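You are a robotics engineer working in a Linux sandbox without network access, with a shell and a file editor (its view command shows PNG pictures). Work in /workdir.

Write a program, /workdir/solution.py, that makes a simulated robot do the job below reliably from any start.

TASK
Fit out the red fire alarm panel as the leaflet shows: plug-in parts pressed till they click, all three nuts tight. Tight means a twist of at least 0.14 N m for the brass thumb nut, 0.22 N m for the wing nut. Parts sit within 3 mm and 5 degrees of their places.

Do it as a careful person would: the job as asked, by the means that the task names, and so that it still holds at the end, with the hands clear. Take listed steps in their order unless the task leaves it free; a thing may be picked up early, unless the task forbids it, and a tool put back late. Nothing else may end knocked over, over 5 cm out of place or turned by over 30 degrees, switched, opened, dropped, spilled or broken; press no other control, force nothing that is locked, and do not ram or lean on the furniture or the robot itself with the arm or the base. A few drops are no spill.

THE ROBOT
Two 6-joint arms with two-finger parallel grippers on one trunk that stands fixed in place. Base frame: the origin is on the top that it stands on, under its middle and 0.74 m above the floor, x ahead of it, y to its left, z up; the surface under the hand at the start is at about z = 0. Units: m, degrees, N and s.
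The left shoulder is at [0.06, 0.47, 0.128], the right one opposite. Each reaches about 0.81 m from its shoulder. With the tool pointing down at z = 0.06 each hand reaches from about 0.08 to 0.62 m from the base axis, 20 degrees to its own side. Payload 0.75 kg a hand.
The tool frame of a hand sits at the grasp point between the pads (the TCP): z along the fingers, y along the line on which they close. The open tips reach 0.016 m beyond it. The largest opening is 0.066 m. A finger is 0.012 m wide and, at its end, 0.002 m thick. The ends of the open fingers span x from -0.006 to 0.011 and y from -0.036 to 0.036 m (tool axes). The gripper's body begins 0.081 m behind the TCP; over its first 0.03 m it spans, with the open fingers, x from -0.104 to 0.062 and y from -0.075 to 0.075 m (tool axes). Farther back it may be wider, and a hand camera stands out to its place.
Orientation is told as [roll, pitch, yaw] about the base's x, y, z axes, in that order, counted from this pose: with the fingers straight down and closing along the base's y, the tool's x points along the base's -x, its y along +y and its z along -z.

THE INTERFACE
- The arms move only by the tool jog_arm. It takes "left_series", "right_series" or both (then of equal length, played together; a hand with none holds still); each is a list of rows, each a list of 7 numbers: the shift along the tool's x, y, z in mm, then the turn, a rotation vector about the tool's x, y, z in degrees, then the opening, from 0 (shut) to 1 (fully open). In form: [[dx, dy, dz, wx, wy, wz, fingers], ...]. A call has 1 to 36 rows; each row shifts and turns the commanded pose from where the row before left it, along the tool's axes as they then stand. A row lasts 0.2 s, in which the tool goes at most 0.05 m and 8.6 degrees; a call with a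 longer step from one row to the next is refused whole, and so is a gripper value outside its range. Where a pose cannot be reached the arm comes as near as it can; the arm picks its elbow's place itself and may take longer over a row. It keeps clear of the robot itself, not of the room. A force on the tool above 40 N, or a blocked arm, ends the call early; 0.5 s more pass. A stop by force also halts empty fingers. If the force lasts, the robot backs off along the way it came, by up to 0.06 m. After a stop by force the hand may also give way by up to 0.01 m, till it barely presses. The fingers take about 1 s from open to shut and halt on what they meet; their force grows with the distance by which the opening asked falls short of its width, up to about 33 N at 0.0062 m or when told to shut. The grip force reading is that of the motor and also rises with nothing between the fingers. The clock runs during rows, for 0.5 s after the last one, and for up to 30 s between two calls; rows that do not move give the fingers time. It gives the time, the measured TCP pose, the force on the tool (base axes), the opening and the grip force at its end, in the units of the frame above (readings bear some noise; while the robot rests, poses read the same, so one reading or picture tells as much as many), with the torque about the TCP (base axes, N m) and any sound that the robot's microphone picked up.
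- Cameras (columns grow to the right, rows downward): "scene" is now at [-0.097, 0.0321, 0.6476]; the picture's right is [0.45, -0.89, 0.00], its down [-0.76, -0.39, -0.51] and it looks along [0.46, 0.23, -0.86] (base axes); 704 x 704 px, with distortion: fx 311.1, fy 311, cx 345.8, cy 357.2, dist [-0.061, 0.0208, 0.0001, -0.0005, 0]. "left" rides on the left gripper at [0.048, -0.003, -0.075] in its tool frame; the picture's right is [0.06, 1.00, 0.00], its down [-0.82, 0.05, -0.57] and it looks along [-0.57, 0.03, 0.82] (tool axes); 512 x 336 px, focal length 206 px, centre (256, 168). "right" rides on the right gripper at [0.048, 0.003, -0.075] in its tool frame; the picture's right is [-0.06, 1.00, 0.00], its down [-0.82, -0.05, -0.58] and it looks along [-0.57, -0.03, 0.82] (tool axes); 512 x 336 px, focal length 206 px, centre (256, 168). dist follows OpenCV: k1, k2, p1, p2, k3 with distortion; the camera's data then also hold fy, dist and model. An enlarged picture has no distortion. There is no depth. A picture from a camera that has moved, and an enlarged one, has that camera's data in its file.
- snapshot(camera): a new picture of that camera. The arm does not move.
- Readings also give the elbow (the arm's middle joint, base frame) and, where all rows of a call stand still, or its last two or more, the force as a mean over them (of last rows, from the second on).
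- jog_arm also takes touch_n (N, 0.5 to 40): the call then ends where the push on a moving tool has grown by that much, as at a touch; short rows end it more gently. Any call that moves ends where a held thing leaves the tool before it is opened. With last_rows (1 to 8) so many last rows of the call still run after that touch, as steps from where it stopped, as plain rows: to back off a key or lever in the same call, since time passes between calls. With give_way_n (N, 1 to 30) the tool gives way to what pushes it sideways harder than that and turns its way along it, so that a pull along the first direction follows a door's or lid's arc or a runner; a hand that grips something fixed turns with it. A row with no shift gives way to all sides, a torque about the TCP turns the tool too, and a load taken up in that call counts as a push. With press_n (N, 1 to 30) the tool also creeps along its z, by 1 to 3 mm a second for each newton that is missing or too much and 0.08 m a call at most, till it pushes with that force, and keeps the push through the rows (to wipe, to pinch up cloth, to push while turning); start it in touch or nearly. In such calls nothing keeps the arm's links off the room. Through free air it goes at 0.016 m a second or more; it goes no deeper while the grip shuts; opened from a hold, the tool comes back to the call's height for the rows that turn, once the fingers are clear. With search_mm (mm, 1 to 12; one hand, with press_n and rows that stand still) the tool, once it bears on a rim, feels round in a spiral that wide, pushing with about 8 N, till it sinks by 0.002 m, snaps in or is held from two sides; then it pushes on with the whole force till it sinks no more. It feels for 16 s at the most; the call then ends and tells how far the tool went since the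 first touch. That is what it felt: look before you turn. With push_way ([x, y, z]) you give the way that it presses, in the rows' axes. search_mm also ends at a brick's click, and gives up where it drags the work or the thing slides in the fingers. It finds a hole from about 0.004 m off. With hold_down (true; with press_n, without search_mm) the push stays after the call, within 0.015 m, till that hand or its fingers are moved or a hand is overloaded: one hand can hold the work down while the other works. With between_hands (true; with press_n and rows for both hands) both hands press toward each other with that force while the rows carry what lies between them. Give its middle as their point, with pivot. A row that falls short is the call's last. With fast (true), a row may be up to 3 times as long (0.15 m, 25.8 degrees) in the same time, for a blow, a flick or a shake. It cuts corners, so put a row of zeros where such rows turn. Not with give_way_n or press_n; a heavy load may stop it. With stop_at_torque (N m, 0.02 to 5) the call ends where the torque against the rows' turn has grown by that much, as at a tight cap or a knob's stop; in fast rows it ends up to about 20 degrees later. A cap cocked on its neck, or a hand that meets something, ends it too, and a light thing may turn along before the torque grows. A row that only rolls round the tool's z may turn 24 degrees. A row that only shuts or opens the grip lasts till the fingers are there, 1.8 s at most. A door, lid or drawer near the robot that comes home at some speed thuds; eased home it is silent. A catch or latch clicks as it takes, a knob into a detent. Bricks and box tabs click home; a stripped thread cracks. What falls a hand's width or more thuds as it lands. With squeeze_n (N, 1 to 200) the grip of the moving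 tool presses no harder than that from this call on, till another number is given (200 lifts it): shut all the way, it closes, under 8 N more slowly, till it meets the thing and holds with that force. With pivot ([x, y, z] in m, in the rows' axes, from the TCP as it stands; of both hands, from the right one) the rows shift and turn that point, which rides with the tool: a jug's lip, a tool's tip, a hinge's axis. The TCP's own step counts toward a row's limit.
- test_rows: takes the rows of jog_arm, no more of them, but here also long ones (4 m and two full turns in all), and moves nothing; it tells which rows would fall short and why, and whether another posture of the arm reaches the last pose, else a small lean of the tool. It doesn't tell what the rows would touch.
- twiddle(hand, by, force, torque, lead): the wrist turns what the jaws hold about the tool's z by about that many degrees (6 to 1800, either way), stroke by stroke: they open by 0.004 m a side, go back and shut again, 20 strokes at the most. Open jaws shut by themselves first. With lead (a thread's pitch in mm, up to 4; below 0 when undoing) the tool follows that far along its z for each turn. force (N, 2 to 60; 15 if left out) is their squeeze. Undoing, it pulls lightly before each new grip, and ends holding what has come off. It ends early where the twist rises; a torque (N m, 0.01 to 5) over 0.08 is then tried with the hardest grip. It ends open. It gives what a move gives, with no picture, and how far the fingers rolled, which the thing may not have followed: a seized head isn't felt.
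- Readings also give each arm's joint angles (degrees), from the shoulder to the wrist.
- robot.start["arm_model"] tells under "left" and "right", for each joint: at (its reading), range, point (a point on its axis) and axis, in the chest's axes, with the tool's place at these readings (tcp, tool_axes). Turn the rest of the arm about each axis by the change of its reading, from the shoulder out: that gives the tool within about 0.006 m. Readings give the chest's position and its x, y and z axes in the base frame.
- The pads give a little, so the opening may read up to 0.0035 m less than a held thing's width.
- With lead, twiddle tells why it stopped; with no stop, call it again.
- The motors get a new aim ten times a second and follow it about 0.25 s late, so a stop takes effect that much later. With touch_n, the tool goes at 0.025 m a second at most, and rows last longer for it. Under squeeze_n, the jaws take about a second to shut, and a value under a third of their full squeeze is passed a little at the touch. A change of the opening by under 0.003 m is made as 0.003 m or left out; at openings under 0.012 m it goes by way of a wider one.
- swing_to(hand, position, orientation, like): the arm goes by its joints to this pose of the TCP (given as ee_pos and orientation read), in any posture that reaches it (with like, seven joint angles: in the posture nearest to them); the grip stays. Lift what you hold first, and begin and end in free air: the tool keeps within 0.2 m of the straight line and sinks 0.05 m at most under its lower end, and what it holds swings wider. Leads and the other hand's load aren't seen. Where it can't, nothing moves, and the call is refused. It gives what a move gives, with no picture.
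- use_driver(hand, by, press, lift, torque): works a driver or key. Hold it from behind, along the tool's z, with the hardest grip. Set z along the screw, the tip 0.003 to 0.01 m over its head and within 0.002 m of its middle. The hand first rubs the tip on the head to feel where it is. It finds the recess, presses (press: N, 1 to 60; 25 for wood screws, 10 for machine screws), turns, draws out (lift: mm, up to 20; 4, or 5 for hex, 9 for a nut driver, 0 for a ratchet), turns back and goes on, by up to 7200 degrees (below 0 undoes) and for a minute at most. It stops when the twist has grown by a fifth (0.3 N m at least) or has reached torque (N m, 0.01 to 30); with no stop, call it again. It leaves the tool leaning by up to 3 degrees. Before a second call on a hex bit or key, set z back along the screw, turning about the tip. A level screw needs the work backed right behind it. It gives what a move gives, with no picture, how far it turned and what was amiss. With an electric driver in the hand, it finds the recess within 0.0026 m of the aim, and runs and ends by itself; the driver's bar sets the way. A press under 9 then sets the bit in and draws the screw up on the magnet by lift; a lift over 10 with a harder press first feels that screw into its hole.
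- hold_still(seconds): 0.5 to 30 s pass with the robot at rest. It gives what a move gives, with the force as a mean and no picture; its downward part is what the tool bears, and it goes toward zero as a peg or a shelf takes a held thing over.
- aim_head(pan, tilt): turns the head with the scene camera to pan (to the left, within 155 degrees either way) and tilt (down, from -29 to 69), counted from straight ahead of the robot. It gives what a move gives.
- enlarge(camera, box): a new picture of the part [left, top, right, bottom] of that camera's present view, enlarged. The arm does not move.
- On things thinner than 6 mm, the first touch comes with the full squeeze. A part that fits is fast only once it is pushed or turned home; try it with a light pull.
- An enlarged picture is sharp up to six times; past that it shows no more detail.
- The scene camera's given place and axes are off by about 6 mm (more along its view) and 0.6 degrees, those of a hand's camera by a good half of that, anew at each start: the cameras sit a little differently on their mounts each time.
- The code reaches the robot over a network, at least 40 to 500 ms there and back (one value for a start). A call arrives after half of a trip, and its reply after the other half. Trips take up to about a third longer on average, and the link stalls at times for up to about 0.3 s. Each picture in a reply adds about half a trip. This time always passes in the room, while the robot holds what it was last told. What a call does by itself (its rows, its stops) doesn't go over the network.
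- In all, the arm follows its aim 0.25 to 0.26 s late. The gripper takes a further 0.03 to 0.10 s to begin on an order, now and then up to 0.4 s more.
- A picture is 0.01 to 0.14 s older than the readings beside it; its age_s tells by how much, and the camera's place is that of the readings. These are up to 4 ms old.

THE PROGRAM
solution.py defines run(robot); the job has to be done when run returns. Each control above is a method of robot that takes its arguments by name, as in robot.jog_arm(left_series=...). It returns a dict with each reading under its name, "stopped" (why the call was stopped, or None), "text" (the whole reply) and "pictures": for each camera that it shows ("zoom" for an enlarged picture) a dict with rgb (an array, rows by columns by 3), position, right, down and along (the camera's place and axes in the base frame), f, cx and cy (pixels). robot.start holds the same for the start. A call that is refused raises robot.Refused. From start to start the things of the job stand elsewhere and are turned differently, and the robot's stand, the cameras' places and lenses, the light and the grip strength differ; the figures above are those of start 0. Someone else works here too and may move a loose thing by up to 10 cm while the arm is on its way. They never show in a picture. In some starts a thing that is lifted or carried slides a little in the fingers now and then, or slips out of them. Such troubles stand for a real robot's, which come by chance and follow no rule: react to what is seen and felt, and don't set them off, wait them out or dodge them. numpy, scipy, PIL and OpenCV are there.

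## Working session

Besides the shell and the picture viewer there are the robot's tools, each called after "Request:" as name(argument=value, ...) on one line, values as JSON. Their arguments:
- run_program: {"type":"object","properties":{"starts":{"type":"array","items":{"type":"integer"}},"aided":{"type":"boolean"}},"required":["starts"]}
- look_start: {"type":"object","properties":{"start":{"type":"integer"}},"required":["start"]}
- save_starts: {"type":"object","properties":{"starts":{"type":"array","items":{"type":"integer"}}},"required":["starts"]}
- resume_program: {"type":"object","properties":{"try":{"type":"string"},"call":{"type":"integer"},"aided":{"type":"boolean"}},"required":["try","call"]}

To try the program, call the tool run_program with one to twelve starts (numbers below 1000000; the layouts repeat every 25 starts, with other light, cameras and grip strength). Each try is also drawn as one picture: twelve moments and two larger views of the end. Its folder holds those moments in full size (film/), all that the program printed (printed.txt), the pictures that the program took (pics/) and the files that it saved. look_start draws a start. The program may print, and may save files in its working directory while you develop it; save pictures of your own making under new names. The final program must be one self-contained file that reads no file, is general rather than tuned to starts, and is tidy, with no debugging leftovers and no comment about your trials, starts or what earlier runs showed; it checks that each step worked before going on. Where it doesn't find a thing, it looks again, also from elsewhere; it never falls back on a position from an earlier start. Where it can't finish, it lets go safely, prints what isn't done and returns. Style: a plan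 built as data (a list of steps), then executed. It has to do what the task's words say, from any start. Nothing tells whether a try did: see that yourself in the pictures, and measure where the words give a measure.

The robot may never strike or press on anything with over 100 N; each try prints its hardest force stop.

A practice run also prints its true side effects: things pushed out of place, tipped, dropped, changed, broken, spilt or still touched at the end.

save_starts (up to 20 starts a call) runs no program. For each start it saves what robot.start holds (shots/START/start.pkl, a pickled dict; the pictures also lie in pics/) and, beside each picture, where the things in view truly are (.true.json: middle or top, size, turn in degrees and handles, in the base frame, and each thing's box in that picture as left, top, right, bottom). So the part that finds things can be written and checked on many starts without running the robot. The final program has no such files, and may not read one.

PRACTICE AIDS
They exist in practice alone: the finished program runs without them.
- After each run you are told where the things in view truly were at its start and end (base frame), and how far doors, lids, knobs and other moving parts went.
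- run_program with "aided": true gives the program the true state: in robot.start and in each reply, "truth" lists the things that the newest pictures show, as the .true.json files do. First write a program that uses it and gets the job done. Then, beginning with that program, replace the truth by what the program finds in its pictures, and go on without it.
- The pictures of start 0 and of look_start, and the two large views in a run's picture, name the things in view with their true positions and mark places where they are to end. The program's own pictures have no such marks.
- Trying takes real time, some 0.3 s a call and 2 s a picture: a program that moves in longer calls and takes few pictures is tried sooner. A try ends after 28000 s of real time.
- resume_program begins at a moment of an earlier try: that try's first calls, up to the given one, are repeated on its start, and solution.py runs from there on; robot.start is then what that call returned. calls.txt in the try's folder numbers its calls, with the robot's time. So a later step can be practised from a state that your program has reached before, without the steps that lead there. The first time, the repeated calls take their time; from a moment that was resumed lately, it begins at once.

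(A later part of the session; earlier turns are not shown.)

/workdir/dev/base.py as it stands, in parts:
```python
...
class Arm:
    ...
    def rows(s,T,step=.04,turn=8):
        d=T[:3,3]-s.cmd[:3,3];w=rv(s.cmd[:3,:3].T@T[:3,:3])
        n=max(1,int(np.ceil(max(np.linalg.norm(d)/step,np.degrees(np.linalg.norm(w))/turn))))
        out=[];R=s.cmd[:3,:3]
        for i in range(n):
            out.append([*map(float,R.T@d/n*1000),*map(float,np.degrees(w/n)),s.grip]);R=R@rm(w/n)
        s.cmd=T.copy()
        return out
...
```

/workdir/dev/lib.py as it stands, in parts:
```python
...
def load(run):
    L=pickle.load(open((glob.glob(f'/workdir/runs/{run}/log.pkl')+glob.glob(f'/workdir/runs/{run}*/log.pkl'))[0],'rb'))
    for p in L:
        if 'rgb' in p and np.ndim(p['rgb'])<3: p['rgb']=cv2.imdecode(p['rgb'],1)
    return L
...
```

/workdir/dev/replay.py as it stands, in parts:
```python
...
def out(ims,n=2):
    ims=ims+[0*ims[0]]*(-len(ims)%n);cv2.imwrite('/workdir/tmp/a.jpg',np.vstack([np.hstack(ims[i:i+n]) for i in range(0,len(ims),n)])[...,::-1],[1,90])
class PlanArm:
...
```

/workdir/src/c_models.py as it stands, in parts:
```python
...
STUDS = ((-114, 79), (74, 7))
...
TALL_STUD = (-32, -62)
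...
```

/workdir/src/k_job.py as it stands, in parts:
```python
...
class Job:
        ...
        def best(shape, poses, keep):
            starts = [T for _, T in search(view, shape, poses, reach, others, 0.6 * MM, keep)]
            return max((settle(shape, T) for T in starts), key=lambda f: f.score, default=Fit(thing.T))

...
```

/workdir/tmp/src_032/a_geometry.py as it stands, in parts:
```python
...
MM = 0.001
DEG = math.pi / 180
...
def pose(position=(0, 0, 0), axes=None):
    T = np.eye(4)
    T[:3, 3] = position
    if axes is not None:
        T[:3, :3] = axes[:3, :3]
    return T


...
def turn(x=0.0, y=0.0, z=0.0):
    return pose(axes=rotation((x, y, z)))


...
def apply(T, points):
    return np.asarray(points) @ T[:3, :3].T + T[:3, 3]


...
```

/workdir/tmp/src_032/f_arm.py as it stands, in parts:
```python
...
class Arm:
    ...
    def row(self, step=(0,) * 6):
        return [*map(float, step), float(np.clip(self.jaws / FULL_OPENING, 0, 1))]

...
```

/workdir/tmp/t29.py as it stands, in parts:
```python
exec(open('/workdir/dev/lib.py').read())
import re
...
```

Request:
run_program(starts=[110,111,112,113,114,115,116,117,118,119,120,121])

```text
start 110: the program ran to its end; ended at 2145 s after 1473 calls; force stops 0; side effects: none; picture: runs/032_start110/film.png
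truly, at the start (base frame, m): red panel case middle [0.334, -0.01, 0.042], turned -88.0 degrees; main circuit board middle [0.275, 0.333, 0.029], turned -92.0 degrees; standby battery middle [0.153, 0.284, 0.031], turned 132.0 degrees; standby battery middle [0.525, 0.401, 0.031], turned -41.0 degrees; power supply middle [0.403, 0.207, 0.023], turned 105.0 degrees; yellow battery strap middle [0.497, 0.058, 0.006], turned -83.0 degrees; orange terminal plug middle [0.285, -0.215, 0.013], turned 31.0 degrees; blue terminal plug middle [0.331, -0.407, 0.018], turned -78.0 degrees; yellow terminal plug middle [0.106, -0.102, 0.007], turned -122.0 degrees; white terminal plug middle [0.347, -0.471, 0.007], turned 124.0 degrees; blue zone card middle [0.42, -0.237, 0.026], turned -90.0 degrees; blue zone card middle [0.42, -0.289, 0.026], turned -90.0 degrees; grey relay middle [0.174, -0.009, 0.008], turned 169.0 degrees; grey relay middle [0.308, -0.42, 0.014], turned -87.0 degrees; red fuse carrier middle [0.049, -0.18, 0.005], turned 58.0 degrees; red fuse carrier middle [0.065, -0.318, 0.005], turned -155.0 degrees
truly, at the end (base frame, m): red panel case middle [0.333, -0.011, 0.042], turned -89.0 degrees; main circuit board middle [0.375, 0.01, 0.03], turned -88.0 degrees; standby battery middle [0.271, -0.036, 0.037], turned -89.0 degrees; standby battery middle [0.268, 0.075, 0.037], turned -89.0 degrees; power supply middle [0.388, -0.127, 0.029], turned 91.0 degrees; yellow battery strap middle [0.269, 0.019, 0.065], turned -88.0 degrees; orange terminal plug middle [0.409, 0.068, 0.029], turned -88.0 degrees; blue terminal plug middle [0.411, 0.03, 0.029], turned -88.0 degrees; yellow terminal plug middle [0.412, -0.008, 0.029], turned -88.0 degrees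; white terminal plug middle [0.413, -0.046, 0.029], turned -88.0 degrees; blue zone card middle [0.365, 0.086, 0.038], turned 92.0 degrees; blue zone card middle [0.366, 0.052, 0.038], turned -89.0 degrees; grey relay middle [0.378, -0.032, 0.03], turned 92.0 degrees; grey relay middle [0.379, -0.064, 0.03], turned 91.0 degrees; red fuse carrier middle [0.339, 0.021, 0.028], turned -88.0 degrees; red fuse carrier middle [0.34, -0.015, 0.028], turned 92.0 degrees
Mishap: the fuse is not where it was.
Mishap: the fuse is not where it was.
The panel is fitted out.

start 111: the program ran to its end; ended at 2293 s after 1569 calls; force stops 0; side effects: none; picture: runs/032_start111/film.png
truly, at the start (base frame, m): red panel case middle [0.35, 0.03, 0.042], turned -90.0 degrees; main circuit board middle [0.252, 0.321, 0.029], turned 151.0 degrees; standby battery middle [0.522, 0.315, 0.031], turned -68.0 degrees; standby battery middle [0.423, 0.512, 0.031], turned 67.0 degrees; power supply middle [0.144, 0.057, 0.023], turned 173.0 degrees; yellow battery strap middle [0.499, -0.018, 0.006], turned -95.0 degrees; orange terminal plug middle [0.159, -0.212, 0.007], turned 33.0 degrees; blue terminal plug middle [0.562, -0.264, 0.007], turned 132.0 degrees; yellow terminal plug middle [0.32, -0.229, 0.013], turned -103.0 degrees; white terminal plug middle [0.465, -0.409, 0.007], turned 101.0 degrees; blue zone card middle [0.42, -0.187, 0.026], turned -90.0 degrees; blue zone card middle [0.42, -0.239, 0.026], turned -90.0 degrees; grey relay middle [0.459, -0.356, 0.014], turned 21.0 degrees; grey relay middle [0.142, -0.276, 0.008], turned 104.0 degrees; red fuse carrier middle [0.199, 0.008, 0.005], turned -21.0 degrees; red fuse carrier middle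 [0.139, -0.128, 0.005], turned -29.0 degrees
truly, at the end (base frame, m): red panel case middle [0.349, 0.03, 0.042], turned -90.0 degrees; main circuit board middle [0.391, 0.051, 0.03], turned -89.0 degrees; standby battery middle [0.286, 0.118, 0.037], turned -90.0 degrees; standby battery middle [0.286, 0.008, 0.037], turned 90.0 degrees; power supply middle [0.401, -0.088, 0.029], turned -90.0 degrees; yellow battery strap middle [0.286, 0.061, 0.065], turned -90.0 degrees; orange terminal plug middle [0.426, 0.109, 0.029], turned -90.0 degrees; blue terminal plug middle [0.427, 0.071, 0.029], turned -90.0 degrees; yellow terminal plug middle [0.427, 0.033, 0.029], turned -89.0 degrees; white terminal plug middle [0.428, -0.005, 0.029], turned -89.0 degrees; blue zone card middle [0.383, 0.093, 0.038], turned -89.0 degrees; blue zone card middle [0.382, 0.127, 0.038], turned -89.0 degrees; grey relay middle [0.394, -0.023, 0.03], turned -90.0 degrees; grey relay middle [0.393, 0.009, 0.03], turned -90.0 degrees; red fuse carrier middle [0.355, 0.027, 0.028], turned 91.0 degrees; red fuse carrier middle [0.355, 0.063, 0.028], turned 91.0 degrees
Mishap: the display is not where it was.
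Mishap: the fingers did not get round the strap.
The panel is fitted out.

start 112: the program ran to its end; ended at 2614 s after 1692 calls; force stops 1, the hardest at 40 N; side effects: none; picture: runs/032_start112/film.png
truly, at the start (base frame, m): red panel case middle [0.354, 0.3, 0.042], turned -88.0 degrees; main circuit board middle [0.161, 0.636, 0.027], turned 5.0 degrees; standby battery middle [0.393, 0.608, 0.031], turned 93.0 degrees; standby battery middle [0.534, 0.687, 0.031], turned -43.0 degrees; power supply middle [0.56, 0.568, 0.023], turned 45.0 degrees; yellow battery strap middle [0.505, 0.28, 0.006], turned -90.0 degrees; orange terminal plug middle [0.152, -0.067, 0.007], turned -127.0 degrees; blue terminal plug middle [0.12, 0.315, 0.007], turned 30.0 degrees; yellow terminal plug middle [0.324, -0.099, 0.013], turned 101.0 degrees; white terminal plug middle [0.24, -0.181, 0.007], turned -112.0 degrees; blue zone card middle [0.42, 0.063, 0.026], turned -90.0 degrees; blue zone card middle [0.42, 0.011, 0.026], turned -90.0 degrees; grey relay middle [0.33, -0.199, 0.008], turned -35.0 degrees; grey relay middle [0.349, -0.026, 0.014], turned -161.0 degrees; red fuse carrier middle [0.164, 0.095, 0.005], turned 31.0 degrees; red fuse carrier middle [0.376, 0.111, 0.005], turned -18.0 degrees
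truly, at the end (base frame, m): red panel case middle [0.349, 0.303, 0.042], turned -89.0 degrees; main circuit board middle [0.391, 0.324, 0.03], turned -89.0 degrees; standby battery middle [0.285, 0.39, 0.037], turned 91.0 degrees; standby battery middle [0.287, 0.279, 0.037], turned -89.0 degrees; power supply middle [0.402, 0.187, 0.029], turned 91.0 degrees; yellow battery strap middle [0.286, 0.335, 0.065], turned -90.0 degrees; orange terminal plug middle [0.427, 0.382, 0.029], turned -89.0 degrees; blue terminal plug middle [0.427, 0.344, 0.029], turned -89.0 degrees; yellow terminal plug middle [0.428, 0.306, 0.029], turned -89.0 degrees; white terminal plug middle [0.428, 0.268, 0.029], turned -89.0 degrees; blue zone card middle [0.382, 0.4, 0.038], turned 91.0 degrees; blue zone card middle [0.383, 0.366, 0.038], turned 91.0 degrees; grey relay middle [0.394, 0.282, 0.03], turned -89.0 degrees; grey relay middle [0.394, 0.25, 0.03], turned -89.0 degrees; red fuse carrier middle [0.355, 0.336, 0.028], turned 91.0 degrees; red fuse carrier middle [0.356, 0.3, 0.028], turned 90.0 degrees
Mishap: the left arm was stopped: stopped in row 6 (left hand): the held thing left the tool; the commanded pose is now the measured one.
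Mishap: the left arm was stopped: stopped in row 3 (left hand): the force on the tool passed its limit at 40 N (the readings are from after the stop); the commanded pose is now the measured one.
Mishap: the left arm was stopped: stopped in row 6 (left hand): the held thing left the tool; the commanded pose is now the measured one.
Mishap: the fingers missed the wing nut.
Mishap: the right arm was stopped: stopped in row 7 (right hand): the held thing left the tool; the commanded pose is now the measured one.
The panel is fitted out.

start 113: the program ran to its end; ended at 2621 s after 1819 calls; force stops 0; side effects: none; picture: runs/032_start113/film.png
truly, at the start (base frame, m): red panel case middle [0.35, 0.03, 0.042], turned -90.0 degrees; main circuit board middle [0.304, 0.379, 0.027], turned 28.0 degrees; standby battery middle [0.556, 0.411, 0.031], turned -104.0 degrees; standby battery middle [0.477, 0.446, 0.031], turned 82.0 degrees; power supply middle [0.166, 0.038, 0.023], turned 54.0 degrees; yellow battery strap middle [0.502, 0.062, 0.006], turned -90.0 degrees; orange terminal plug middle [0.189, -0.463, 0.007], turned 98.0 degrees; blue terminal plug middle [0.129, -0.218, 0.007], turned -97.0 degrees; yellow terminal plug middle [0.157, -0.116, 0.007], turned 126.0 degrees; white terminal plug middle [0.206, -0.081, 0.007], turned -8.0 degrees; blue zone card middle [0.42, -0.187, 0.026], turned -90.0 degrees; blue zone card middle [0.42, -0.239, 0.026], turned -90.0 degrees; grey relay middle [0.218, -0.145, 0.011], turned 103.0 degrees; grey relay middle [0.246, -0.388, 0.011], turned -87.0 degrees; red fuse carrier middle [0.503, -0.181, 0.005], turned -57.0 degrees; red fuse carrier middle [0.43, -0.358, 0.011], turned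 1.0 degrees
truly, at the end (base frame, m): red panel case middle [0.345, 0.029, 0.042], turned -91.0 degrees; main circuit board middle [0.389, 0.048, 0.03], turned -91.0 degrees; standby battery middle [0.282, 0.007, 0.037], turned -91.0 degrees; standby battery middle [0.283, 0.117, 0.037], turned 89.0 degrees; power supply middle [0.395, -0.09, 0.029], turned 89.0 degrees; yellow battery strap middle [0.283, 0.061, 0.065], turned -91.0 degrees; orange terminal plug middle [0.425, 0.104, 0.029], turned -91.0 degrees; blue terminal plug middle [0.425, 0.066, 0.029], turned -91.0 degrees; yellow terminal plug middle [0.424, 0.028, 0.029], turned -91.0 degrees; white terminal plug middle [0.424, -0.01, 0.029], turned -91.0 degrees; blue zone card middle [0.381, 0.09, 0.038], turned -91.0 degrees; blue zone card middle [0.382, 0.124, 0.038], turned -91.0 degrees; grey relay middle [0.39, 0.006, 0.03], turned 89.0 degrees; grey relay middle [0.39, -0.026, 0.03], turned 89.0 degrees; red fuse carrier middle [0.352, 0.024, 0.029], turned 89.0 degrees; red fuse carrier middle [0.353, 0.06, 0.028], turned 89.0 degrees
Mishap: the thumb nut did not enter its seat.
Mishap: the orange plug did not enter its seat.
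Mishap: the orange plug went awry in its socket.
Mishap: the orange plug did not enter its seat.
Mishap: the battery did not enter its seat.
The panel is fitted out.

start 114: the program ran to its end; ended at 2221 s after 1505 calls; force stops 0; side effects: none; picture: runs/032_start114/film.png
truly, at the start (base frame, m): red panel case middle [0.245, 0.089, 0.042], turned 2.0 degrees; main circuit board middle [0.248, 0.498, 0.029], turned -109.0 degrees; standby battery middle [0.491, 0.577, 0.031], turned 40.0 degrees; standby battery middle [0.399, 0.458, 0.031], turned -50.0 degrees; power supply middle [0.162, 0.313, 0.023], turned -45.0 degrees; yellow battery strap middle [0.442, 0.295, 0.006], turned -12.0 degrees; orange terminal plug middle [0.072, -0.232, 0.007], turned 63.0 degrees; blue terminal plug middle [0.346, -0.249, 0.013], turned 49.0 degrees; yellow terminal plug middle [0.135, -0.092, 0.007], turned 146.0 degrees; white terminal plug middle [0.497, -0.007, 0.007], turned -61.0 degrees; blue zone card middle [0.42, -0.087, 0.026], turned -90.0 degrees; blue zone card middle [0.42, -0.139, 0.026], turned -90.0 degrees; grey relay middle [0.442, 0.011, 0.008], turned 97.0 degrees; grey relay middle [0.338, -0.171, 0.014], turned 176.0 degrees; red fuse carrier middle [0.541, -0.153, 0.005], turned 71.0 degrees; red fuse carrier middle [0.289, -0.138, 0.011], turned 160.0 degrees
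truly, at the end (base frame, m): red panel case middle [0.245, 0.091, 0.042], turned 1.0 degrees; main circuit board middle [0.225, 0.133, 0.03], turned 1.0 degrees; standby battery middle [0.269, 0.03, 0.037], turned 1.0 degrees; standby battery middle [0.159, 0.028, 0.037], turned 1.0 degrees; power supply middle [0.362, 0.146, 0.029], turned 1.0 degrees; yellow battery strap middle [0.214, 0.028, 0.065], turned -179.0 degrees; orange terminal plug middle [0.167, 0.168, 0.029], turned 1.0 degrees; blue terminal plug middle [0.205, 0.169, 0.029], turned 1.0 degrees; yellow terminal plug middle [0.243, 0.17, 0.029], turned 1.0 degrees; white terminal plug middle [0.281, 0.171, 0.029], turned 1.0 degrees; blue zone card middle [0.149, 0.124, 0.038], turned 2.0 degrees; blue zone card middle [0.183, 0.125, 0.038], turned -179.0 degrees; grey relay middle [0.299, 0.137, 0.03], turned 1.0 degrees; grey relay middle [0.267, 0.136, 0.03], turned 1.0 degrees; red fuse carrier middle [0.25, 0.098, 0.028], turned -179.0 degrees; red fuse carrier middle [0.214, 0.097, 0.028], turned -179.0 degrees
The panel is fitted out.

start 115: the program ran to its end; ended at 2150 s after 1495 calls; force stops 0; side effects: none; picture: runs/032_start115/film.png
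truly, at the start (base frame, m): red panel case middle [0.3, 0.03, 0.042], turned -90.0 degrees; main circuit board middle [0.019, 0.21, 0.023], turned 61.0 degrees; standby battery middle [0.582, 0.315, 0.031], turned -132.0 degrees; standby battery middle [0.47, 0.354, 0.031], turned -139.0 degrees; power supply middle [0.327, 0.261, 0.023], turned 64.0 degrees; yellow battery strap middle [0.451, 0.113, 0.006], turned -91.0 degrees; orange terminal plug middle [0.457, -0.035, 0.007], turned -139.0 degrees; blue terminal plug middle [0.322, -0.357, 0.013], turned 166.0 degrees; yellow terminal plug middle [0.083, -0.23, 0.007], turned -134.0 degrees; white terminal plug middle [0.095, -0.35, 0.007], turned -141.0 degrees; blue zone card middle [0.373, -0.184, 0.026], turned -90.0 degrees; blue zone card middle [0.373, -0.236, 0.026], turned -90.0 degrees; grey relay middle [0.127, 0.048, 0.008], turned 138.0 degrees; grey relay middle [0.535, -0.22, 0.008], turned -24.0 degrees; red fuse carrier middle [0.071, -0.136, 0.005], turned -180.0 degrees; red fuse carrier middle [0.185, -0.413, 0.005], turned 161.0 degrees
truly, at the end (base frame, m): red panel case middle [0.298, 0.031, 0.042], turned -89.0 degrees; main circuit board middle [0.339, 0.053, 0.03], turned -89.0 degrees; standby battery middle [0.236, 0.008, 0.037], turned 91.0 degrees; standby battery middle [0.233, 0.118, 0.037], turned 91.0 degrees; power supply middle [0.351, -0.086, 0.029], turned -89.0 degrees; yellow battery strap middle [0.235, 0.062, 0.065], turned -89.0 degrees; orange terminal plug middle [0.374, 0.11, 0.029], turned -89.0 degrees; blue terminal plug middle [0.375, 0.072, 0.029], turned -89.0 degrees; yellow terminal plug middle [0.376, 0.034, 0.029], turned -89.0 degrees;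 white terminal plug middle [0.376, -0.004, 0.029], turned -89.0 degrees; blue zone card middle [0.33, 0.129, 0.038], turned 91.0 degrees; blue zone card middle [0.331, 0.095, 0.038], turned -89.0 degrees; grey relay middle [0.342, 0.011, 0.03], turned -89.0 degrees; grey relay middle [0.343, -0.021, 0.03], turned 91.0 degrees; red fuse carrier middle [0.303, 0.064, 0.028], turned -89.0 degrees; red fuse carrier middle [0.304, 0.028, 0.029], turned 91.0 degrees
Mishap: the yellow plug did not enter its seat.
Mishap: the right arm was stopped: None.
The panel is fitted out.

start 116: the program ran to its end; ended at 2687 s after 1785 calls; force stops 0; side effects: none; picture: runs/032_start116/film.png
truly, at the start (base frame, m): red panel case middle [0.342, 0.082, 0.042], turned -92.0 degrees; main circuit board middle [0.332, 0.452, 0.025], turned -176.0 degrees; standby battery middle [0.592, 0.479, 0.031], turned 109.0 degrees; standby battery middle [0.502, 0.342, 0.031], turned 2.0 degrees; power supply middle [0.374, 0.349, 0.023], turned 105.0 degrees; yellow battery strap middle [0.493, 0.085, 0.006], turned -90.0 degrees; orange terminal plug middle [0.498, -0.068, 0.007], turned 7.0 degrees; blue terminal plug middle [0.307, -0.17, 0.013], turned -79.0 degrees; yellow terminal plug middle [0.517, -0.308, 0.007], turned -166.0 degrees; white terminal plug middle [0.119, -0.014, 0.007], turned -8.0 degrees; blue zone card middle [0.42, -0.137, 0.026], turned -90.0 degrees; blue zone card middle [0.42, -0.189, 0.026], turned -90.0 degrees; grey relay middle [0.472, -0.179, 0.014], turned -13.0 degrees; grey relay middle [0.136, 0.035, 0.008], turned -164.0 degrees; red fuse carrier middle [0.478, -0.213, 0.011], turned -17.0 degrees; red fuse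 carrier middle [0.217, -0.209, 0.011], turned 131.0 degrees
truly, at the end (base frame, m): red panel case middle [0.337, 0.087, 0.042], turned -93.0 degrees; main circuit board middle [0.382, 0.104, 0.03], turned -93.0 degrees; standby battery middle [0.28, 0.177, 0.037], turned -93.0 degrees; standby battery middle [0.273, 0.068, 0.037], turned -93.0 degrees; power supply middle [0.383, -0.035, 0.029], turned -93.0 degrees; yellow battery strap middle [0.276, 0.123, 0.065], turned -93.0 degrees; orange terminal plug middle [0.421, 0.159, 0.029], turned -93.0 degrees; blue terminal plug middle [0.419, 0.121, 0.029], turned -93.0 degrees; yellow terminal plug middle [0.416, 0.083, 0.029], turned -93.0 degrees; white terminal plug middle [0.414, 0.045, 0.029], turned -93.0 degrees; blue zone card middle [0.376, 0.147, 0.038], turned -93.0 degrees; blue zone card middle [0.378, 0.181, 0.038], turned 87.0 degrees; grey relay middle [0.381, 0.062, 0.03], turned -93.0 degrees; grey relay middle [0.379, 0.03, 0.03], turned 87.0 degrees; red fuse carrier middle [0.344, 0.082, 0.028], turned 87.0 degrees; red fuse carrier middle [0.346, 0.118, 0.028], turned 87.0 degrees
Mishap: the battery did not enter its seat.
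Mishap: the battery did not enter its seat.
Mishap: the battery did not enter its seat.
Mishap: the wing nut is not where it was.
The panel is fitted out.

start 117: the program ran to its end; ended at 2759 s after 1678 calls; force stops 0; side effects: none; picture: runs/032_start117/film.png
truly, at the start (base frame, m): red panel case middle [0.35, -0.02, 0.042], turned -90.0 degrees; main circuit board middle [0.174, 0.243, 0.028], turned 5.0 degrees; standby battery middle [0.377, 0.421, 0.031], turned -100.0 degrees; standby battery middle [0.564, 0.388, 0.031], turned -66.0 degrees; power supply middle [0.491, 0.274, 0.023], turned 144.0 degrees; yellow battery strap middle [0.505, -0.02, 0.006], turned -90.0 degrees; orange terminal plug middle [0.47, -0.4, 0.013], turned -166.0 degrees; blue terminal plug middle [0.594, -0.265, 0.007], turned -67.0 degrees; yellow terminal plug middle [0.356, -0.504, 0.007], turned 90.0 degrees; white terminal plug middle [0.425, -0.364, 0.013], turned -82.0 degrees; blue zone card middle [0.42, -0.237, 0.026], turned -90.0 degrees; blue zone card middle [0.42, -0.289, 0.026], turned -90.0 degrees; grey relay middle [0.192, -0.092, 0.008], turned 126.0 degrees; grey relay middle [0.127, -0.017, 0.008], turned -168.0 degrees; red fuse carrier middle [0.158, -0.238, 0.005], turned -101.0 degrees; red fuse carrier middle [0.492, -0.144, 0.005], turned -148.0 degrees
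truly, at the end (base frame, m): red panel case middle [0.347, -0.019, 0.042], turned -89.0 degrees; main circuit board middle [0.389, 0.002, 0.03], turned -89.0 degrees; standby battery middle [0.285, -0.043, 0.037], turned -89.0 degrees; standby battery middle [0.284, 0.067, 0.037], turned -90.0 degrees; power supply middle [0.4, -0.137, 0.029], turned 91.0 degrees; yellow battery strap middle [0.284, 0.011, 0.065], turned -90.0 degrees; orange terminal plug middle [0.424, 0.059, 0.029], turned -89.0 degrees; blue terminal plug middle [0.425, 0.021, 0.029], turned -89.0 degrees; yellow terminal plug middle [0.425, -0.017, 0.029], turned -90.0 degrees; white terminal plug middle [0.426, -0.055, 0.029], turned -89.0 degrees; blue zone card middle [0.38, 0.078, 0.038], turned 91.0 degrees; blue zone card middle [0.381, 0.044, 0.038], turned -90.0 degrees; grey relay middle [0.392, -0.072, 0.03], turned -89.0 degrees; grey relay middle [0.392, -0.04, 0.03], turned -89.0 degrees; red fuse carrier middle [0.353, 0.013, 0.029], turned 91.0 degrees; red fuse carrier middle [0.353, -0.022, 0.028], turned -89.0 degrees
Mishap: the thumb nut is not where it was.
Mishap: the thumb nut is not where it was.
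Mishap: the fingers did not get round the wing nut.
The panel is fitted out.

start 118: the program ran to its end; ended at 2380 s after 1515 calls; force stops 0; side effects: none; picture: runs/032_start118/film.png
truly, at the start (base frame, m): red panel case middle [0.35, -0.02, 0.042], turned -90.0 degrees; main circuit board middle [0.049, 0.219, 0.023], turned -50.0 degrees; standby battery middle [0.402, 0.295, 0.031], turned 27.0 degrees; standby battery middle [0.59, 0.403, 0.031], turned 68.0 degrees; power supply middle [0.315, 0.202, 0.023], turned 22.0 degrees; yellow battery strap middle [0.508, -0.042, 0.006], turned -86.0 degrees; orange terminal plug middle [0.38, -0.3, 0.013], turned -174.0 degrees; blue terminal plug middle [0.163, -0.141, 0.007], turned 7.0 degrees; yellow terminal plug middle [0.507, -0.181, 0.007], turned -66.0 degrees; white terminal plug middle [0.373, -0.254, 0.013], turned -145.0 degrees; blue zone card middle [0.441, -0.223, 0.026], turned -88.0 degrees; blue zone card middle [0.443, -0.275, 0.026], turned -88.0 degrees; grey relay middle [0.352, -0.46, 0.008], turned -78.0 degrees; grey relay middle [0.19, 0.052, 0.008], turned -124.0 degrees; red fuse carrier middle [0.393, -0.445, 0.005], turned -99.0 degrees; red fuse carrier middle [0.2, -0.218, 0.005], turned 133.0 degrees
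truly, at the end (base frame, m): red panel case middle [0.347, -0.02, 0.042], turned -90.0 degrees; main circuit board middle [0.389, 0.0, 0.03], turned -89.0 degrees; standby battery middle [0.284, 0.067, 0.037], turned -90.0 degrees; standby battery middle [0.285, -0.044, 0.037], turned -89.0 degrees; power supply middle [0.399, -0.138, 0.029], turned -90.0 degrees; yellow battery strap middle [0.285, 0.011, 0.065], turned -89.0 degrees; orange terminal plug middle [0.425, 0.057, 0.029], turned -90.0 degrees; blue terminal plug middle [0.425, 0.019, 0.029], turned -89.0 degrees; yellow terminal plug middle [0.426, -0.019, 0.029], turned -90.0 degrees; white terminal plug middle [0.426, -0.057, 0.029], turned -90.0 degrees; blue zone card middle [0.381, 0.076, 0.038], turned 91.0 degrees; blue zone card middle [0.381, 0.042, 0.038], turned -90.0 degrees; grey relay middle [0.392, -0.042, 0.03], turned -89.0 degrees; grey relay middle [0.392, -0.074, 0.03], turned 90.0 degrees; red fuse carrier middle [0.353, 0.012, 0.028], turned -90.0 degrees; red fuse carrier middle [0.354, -0.024, 0.028], turned 91.0 degrees
Mishap: the panel is not where it was.
The panel is fitted out.

start 119: the program ran to its end; ended at 2389 s after 1510 calls; force stops 0; side effects: none; picture: runs/032_start119/film.png
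truly, at the start (base frame, m): red panel case middle [0.35, 0.38, 0.042], turned -90.0 degrees; main circuit board middle [0.217, 0.746, 0.028], turned 116.0 degrees; standby battery middle [0.422, 0.611, 0.031], turned 87.0 degrees; standby battery middle [0.475, 0.765, 0.031], turned -73.0 degrees; power supply middle [0.169, 0.286, 0.023], turned 143.0 degrees; yellow battery strap middle [0.505, 0.38, 0.006], turned -90.0 degrees; orange terminal plug middle [0.474, 0.179, 0.013], turned 120.0 degrees; blue terminal plug middle [0.154, 0.151, 0.007], turned -23.0 degrees; yellow terminal plug middle [0.392, 0.001, 0.013], turned 172.0 degrees; white terminal plug middle [0.4, 0.058, 0.013], turned -22.0 degrees; blue zone card middle [0.421, 0.172, 0.026], turned -92.0 degrees; blue zone card middle [0.42, 0.12, 0.026], turned -92.0 degrees; grey relay middle [0.465, 0.116, 0.014], turned -172.0 degrees; grey relay middle [0.272, 0.186, 0.014], turned 18.0 degrees; red fuse carrier middle [0.543, 0.112, 0.005], turned -6.0 degrees; red fuse carrier middle [0.354, 0.194, 0.011], turned 66.0 degrees
truly, at the end (base frame, m): red panel case middle [0.348, 0.381, 0.042], turned -90.0 degrees; main circuit board middle [0.391, 0.4, 0.03], turned -90.0 degrees; standby battery middle [0.286, 0.468, 0.037], turned 90.0 degrees; standby battery middle [0.287, 0.358, 0.037], turned 90.0 degrees; power supply middle [0.4, 0.263, 0.029], turned -90.0 degrees; yellow battery strap middle [0.286, 0.412, 0.065], turned -90.0 degrees; orange terminal plug middle [0.427, 0.457, 0.029], turned -90.0 degrees; blue terminal plug middle [0.427, 0.419, 0.029], turned -90.0 degrees; yellow terminal plug middle [0.427, 0.381, 0.029], turned -90.0 degrees; white terminal plug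 middle [0.427, 0.343, 0.029], turned -90.0 degrees; blue zone card middle [0.383, 0.476, 0.038], turned -90.0 degrees; blue zone card middle [0.383, 0.442, 0.039], turned 90.0 degrees; grey relay middle [0.393, 0.358, 0.03], turned -90.0 degrees; grey relay middle [0.393, 0.326, 0.03], turned -90.0 degrees; red fuse carrier middle [0.355, 0.376, 0.028], turned -90.0 degrees; red fuse carrier middle [0.355, 0.412, 0.028], turned 90.0 degrees
Mishap: the relay is not where it was.
The panel is fitted out.

start 120: the program ran to its end; ended at 2852 s after 1730 calls; force stops 0; side effects: none; picture: runs/032_start120/film.png
truly, at the start (base frame, m): red panel case middle [0.337, 0.087, 0.042], turned -88.0 degrees; main circuit board middle [0.239, 0.411, 0.029], turned -88.0 degrees; standby battery middle [0.381, 0.573, 0.031], turned -99.0 degrees; standby battery middle [0.549, 0.418, 0.031], turned 132.0 degrees; power supply middle [0.424, 0.37, 0.023], turned 14.0 degrees; yellow battery strap middle [0.492, 0.155, 0.006], turned -85.0 degrees; orange terminal plug middle [0.237, -0.354, 0.007], turned -58.0 degrees; blue terminal plug middle [0.171, 0.21, 0.007], turned -18.0 degrees; yellow terminal plug middle [0.413, -0.32, 0.013], turned -106.0 degrees; white terminal plug middle [0.138, 0.121, 0.007], turned -1.0 degrees; blue zone card middle [0.42, -0.137, 0.026], turned -90.0 degrees; blue zone card middle [0.42, -0.189, 0.026], turned -90.0 degrees; grey relay middle [0.121, 0.061, 0.008], turned -94.0 degrees; grey relay middle [0.468, -0.286, 0.014], turned 29.0 degrees; red fuse carrier middle [0.387, -0.256, 0.011], turned 51.0 degrees; red fuse carrier middle [0.215, -0.156, 0.011], turned -69.0 degrees
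truly, at the end (base frame, m): red panel case middle [0.335, 0.088, 0.042], turned -88.0 degrees; main circuit board middle [0.377, 0.11, 0.03], turned -88.0 degrees; standby battery middle [0.269, 0.172, 0.037], turned -88.0 degrees; standby battery middle [0.274, 0.063, 0.037], turned 93.0 degrees; power supply middle [0.392, -0.028, 0.029], turned -88.0 degrees; yellow battery strap middle [0.272, 0.118, 0.065], turned 93.0 degrees; orange terminal plug middle [0.41, 0.169, 0.029], turned -88.0 degrees; blue terminal plug middle [0.412, 0.131, 0.029], turned -88.0 degrees; yellow terminal plug middle [0.413, 0.093, 0.029], turned -87.0 degrees; white terminal plug middle [0.415, 0.055, 0.029], turned -88.0 degrees; blue zone card middle [0.367, 0.152, 0.038], turned -88.0 degrees; blue zone card middle [0.365, 0.186, 0.038], turned -88.0 degrees; grey relay middle [0.382, 0.036, 0.03], turned -88.0 degrees; grey relay middle [0.38, 0.068, 0.03], turned -87.0 degrees; red fuse carrier middle [0.342, 0.085, 0.028], turned -88.0 degrees; red fuse carrier middle [0.34, 0.121, 0.029], turned -87.0 degrees
Mishap: the left arm was stopped: stopped in row 6 (left hand): the held thing left the tool; the commanded pose is now the measured one.
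Mishap: no way to handle the circuit board.
Mishap: the white plug has swivelled in the fingers.
Mishap: the relay is not where it was.
Mishap: the left arm was stopped: stopped in row 6 (left hand): the held thing left the tool; the commanded pose is now the measured one.
The panel is fitted out.

start 121: the program ran to its end; ended at 2469 s after 1626 calls; force stops 0; side effects: none; picture: runs/032_start121/film.png
truly, at the start (base frame, m): red panel case middle [0.346, -0.017, 0.042], turned -92.0 degrees; main circuit board middle [0.099, 0.176, 0.026], turned 60.0 degrees; standby battery middle [0.427, 0.444, 0.031], turned -180.0 degrees; standby battery middle [0.573, 0.249, 0.031], turned 7.0 degrees; power supply middle [0.336, 0.286, 0.023], turned 26.0 degrees; yellow battery strap middle [0.499, 0.033, 0.006], turned -90.0 degrees; orange terminal plug middle [0.334, -0.507, 0.007], turned -10.0 degrees; blue terminal plug middle [0.603, -0.303, 0.007], turned -18.0 degrees; yellow terminal plug middle [0.138, -0.1, 0.007], turned 90.0 degrees; white terminal plug middle [0.285, -0.486, 0.007], turned 122.0 degrees; blue zone card middle [0.42, -0.237, 0.026], turned -90.0 degrees; blue zone card middle [0.42, -0.289, 0.026], turned -90.0 degrees; grey relay middle [0.492, -0.108, 0.008], turned -165.0 degrees; grey relay middle [0.076, -0.089, 0.008], turned 28.0 degrees; red fuse carrier middle [0.362, -0.275, 0.011], turned 165.0 degrees; red fuse carrier middle [0.135, -0.369, 0.005], turned -25.0 degrees
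truly, at the end (base frame, m): red panel case middle [0.342, -0.015, 0.042], turned -91.0 degrees; main circuit board middle [0.385, 0.005, 0.03], turned -91.0 degrees; standby battery middle [0.281, 0.073, 0.037], turned 89.0 degrees; standby battery middle [0.279, -0.038, 0.037], turned -91.0 degrees; power supply middle [0.391, -0.135, 0.029], turned 89.0 degrees; yellow battery strap middle [0.279, 0.017, 0.065], turned -91.0 degrees; orange terminal plug middle [0.421, 0.061, 0.029], turned -91.0 degrees; blue terminal plug middle [0.421, 0.023, 0.029], turned -91.0 degrees; yellow terminal plug middle [0.42, -0.015, 0.029], turned -91.0 degrees; white terminal plug middle [0.42, -0.053, 0.029], turned -91.0 degrees; blue zone card middle [0.378, 0.081, 0.038], turned 90.0 degrees; blue zone card middle [0.377, 0.047, 0.038], turned -91.0 degrees; grey relay middle [0.385, -0.069, 0.03], turned 89.0 degrees; grey relay middle [0.386, -0.037, 0.03], turned -91.0 degrees; red fuse carrier middle [0.349, 0.017, 0.028], turned 89.0 degrees; red fuse carrier middle [0.348, -0.019, 0.028], turned 90.0 degrees
The panel is fitted out.
```

```bash
cd /workdir; cp solution.py tmp/final_032.py; ls runs/032_start110 runs/032_start110/film; ls runs/032_start110/pics | tail -4; tail -5 runs/032_start110/calls.txt | cut -c1-250; python3 -c "
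import cv2;print(cv2.imread('runs/032_start110/film.png').shape)"
```

```text
runs/032_start110:
calls.txt
film
film.png
pics
printed.txt
solution.py

runs/032_start110/film:
00_0s.png
01_41s.png
02_114s.png
03_192s.png
04_301s.png
05_622s.png
06_779s.png
07_1070s.png
08_1317s.png
09_1452s.png
10_1979s.png
11_2145s.png
998_scene.json
998_scene.png
999_zoom.json
999_zoom.png
1469 2136.4 s jog_arm
1470 2137.8 s jog_arm
1471 2139.6 s jog_arm
1472 2144.1 s jog_arm
1473 2145.0 s swing_to
(1000, 1280, 3)
```

View /workdir/runs/032_start112/film.png

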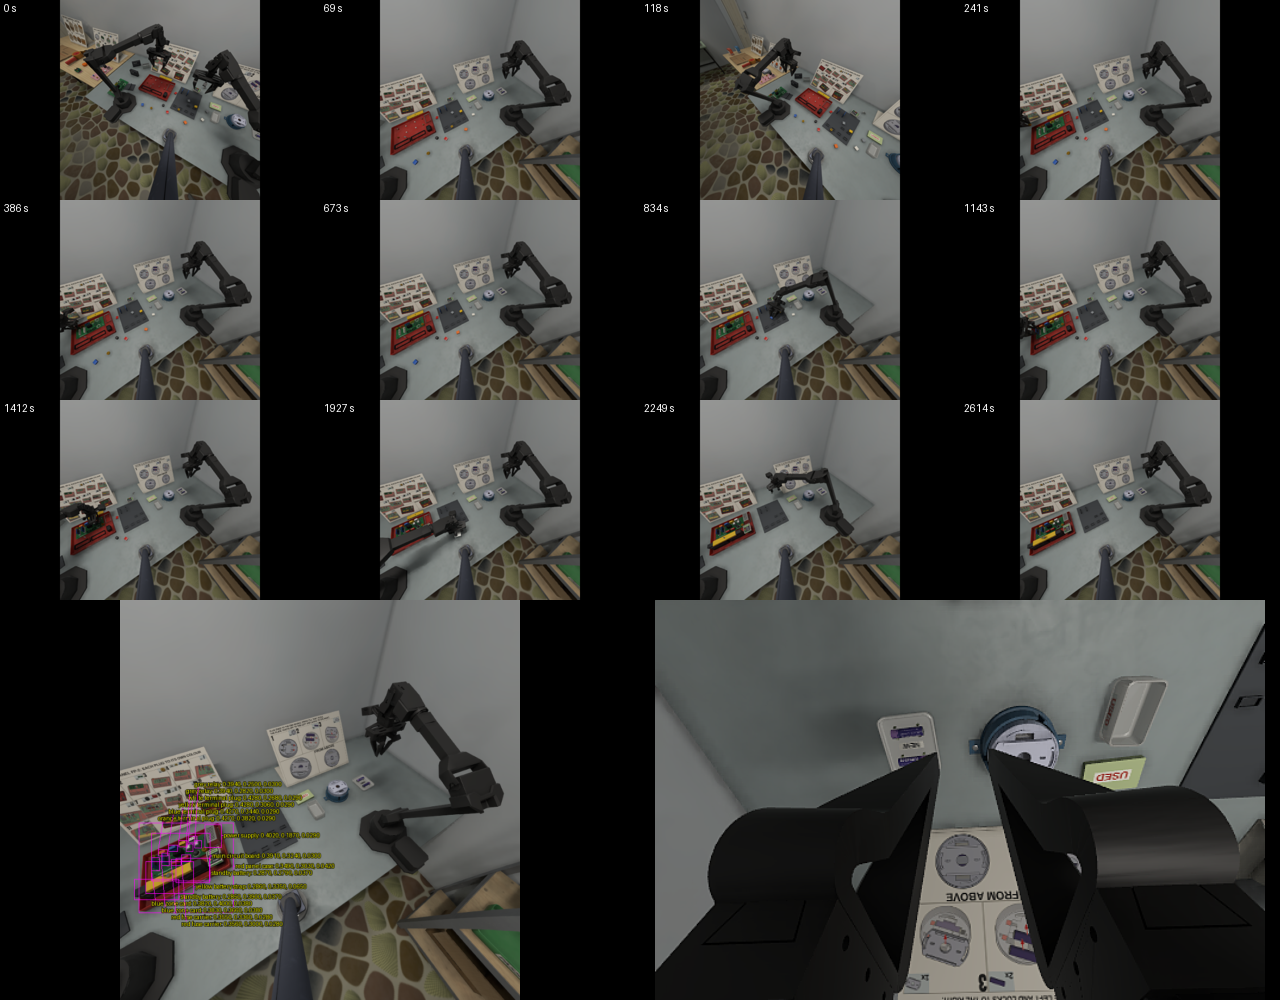

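```bash
cd /workdir; cat > tmp/v32.py <<'EOF'
import glob,cv2,numpy as np,json,sys,os
run=sys.argv[1];rows=[]
for d in sorted(glob.glob(f'runs/{run}_start*')):
    P=sorted(glob.glob(d+'/pics/*.png'),key=lambda f:int(os.path.basename(f).split('_')[0]))
    print(d,len(P),[os.path.basename(p) for p in P[-5:]])
EOF
python3 tmp/v32.py 032; cat runs/032_start110/pics/999_zoom.json | head -30; grep -c . runs/032_start110/calls.txt; awk '{print $4}' runs/032_start110/calls.txt | sort | uniq -c
```

```text
runs/032_start110 314 ['1463_zoom.png', '1473_zoom.png', '1482_zoom.png', '1494_zoom.png', '1515_zoom.png']
runs/032_start111 330 ['1574_zoom.png', '1584_zoom.png', '1592_zoom.png', '1601_zoom.png', '1611_zoom.png']
runs/032_start112 348 ['1690_zoom.png', '1701_zoom.png', '1711_zoom.png', '1721_zoom.png', '1732_zoom.png']
runs/032_start113 363 ['1825_zoom.png', '1835_zoom.png', '1844_zoom.png', '1854_zoom.png', '1871_zoom.png']
runs/032_start114 305 ['1515_zoom.png', '1523_zoom.png', '1531_zoom.png', '1541_zoom.png', '1552_zoom.png']
runs/032_start115 311 ['1495_zoom.png', '1503_zoom.png', '1512_zoom.png', '1522_zoom.png', '1532_zoom.png']
runs/032_start116 368 ['1789_zoom.png', '1799_zoom.png', '1807_zoom.png', '1817_zoom.png', '1826_zoom.png']
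runs/032_start117 343 ['1652_zoom.png', '1662_zoom.png', '1671_zoom.png', '1689_zoom.png', '1706_zoom.png']
runs/032_start118 325 ['1512_zoom.png', '1520_zoom.png', '1529_zoom.png', '1538_zoom.png', '1555_zoom.png']
runs/032_start119 323 ['1513_zoom.png', '1521_zoom.png', '1530_zoom.png', '1538_zoom.png', '1550_zoom.png']
runs/032_start120 406 ['1726_zoom.png', '1736_zoom.png', '1746_zoom.png', '1755_zoom.png', '1765_zoom.png']
runs/032_start121 325 ['1595_zoom.png', '1613_zoom.png', '1625_zoom.png', '1644_zoom.png', '1655_zoom.png']
{"position": [-0.1116, 0.0621, 0.6569], "right": [0.7883, -0.6153, 0.0], "down": [-0.4848, -0.621, -0.6159], "along": [0.379, 0.4855, -0.7878], "f": 1429.3, "cx": 611.3, "cy": 508.7, "age_s": 0.02}1473
      9 aim_head
    279 enlarge
   1034 jog_arm
     32 snapshot
    119 swing_to
```

```bash
cd /workdir; cat > tmp/v32.py <<'EOF'
import glob,cv2,numpy as np,json,sys,os
exec(open('/workdir/dev/lib.py').read())
run=sys.argv[1];END=eval(sys.argv[2]);rows=[]
for k,(x,y,a) in END.items():
    d=f'runs/{run}_start{k}';C=pose((x,y,0))@turn(z=a*DEG)
    P=sorted(glob.glob(d+'/pics/*.png'),key=lambda f:int(os.path.basename(f).split('_')[0]));row=[]
    for (p,r,since) in [((*STUDS[0],26),22,.45),((*STUDS[1],26),22,.45),((40,11,28),24,.72),((113,-60,48),34,.72),((*TALL_STUD,80),28,.99)]:
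        p=apply(C,np.array(p)*MM);best=(0,None)
        for f in P[int(len(P)*since):]:
            if not os.path.exists(f[:-3]+'json'): continue
            j=json.load(open(f[:-3]+'json'))
            if 'position' not in j: continue
            q=np.array([j['right'],j['down'],j['along']])@(p-j['position'])
            if q[2]<.05: continue
            u=np.array([j['cx'],j['cy']])+j['f']*q[:2]/q[2];s=j['f']/q[2]*r*MM
            w,h=(512,336) if j['position'][2]<.55 else (704,704)
            if min(u[0],u[1],w-u[0],h-u[1]-(50 if h==336 and since<.9 else 0))>.7*s:
                sc=min(s,90)*abs(j['along'][2])+int(os.path.basename(f).split('_')[0])*.03
                if sc>best[0]: best=(sc,f,u,s)
        if best[1]: im=cv2.resize(cv2.getRectSubPix(cv2.imread(best[1]),(int(2*best[3]),)*2,tuple(map(float,best[2]))),(160,160),interpolation=cv2.INTER_CUBIC);im=(255*(im/255)**.7).astype('u1')
        else: im=np.zeros((160,160,3),'u1')
        row.append(im)
    cv2.putText(row[0],str(k),(2,14),0,.5,(0,255,255));rows.append(np.hstack(row))
rows+=[0*rows[0]]*(len(rows)%2);n=len(rows)//2
cv2.imwrite('tmp/a.jpg',np.hstack([np.vstack(rows[:n]),np.vstack(rows[n:])]),[1,92])
EOF
python3 tmp/v32.py 032 "{110:(.333,-.011,-88.6),111:(.349,.03,-89.6),112:(.349,.303,-89.2),113:(.345,.029,-91),114:(.245,.091,1),115:(.298,.031,-89),116:(.337,.087,-93),117:(.347,-.019,-89.4),118:(.347,-.02,-89.6),119:(.348,.381,-90),120:(.335,.088,-87.7),121:(.342,-.015,-91)}"
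```

```text
(no output)
```

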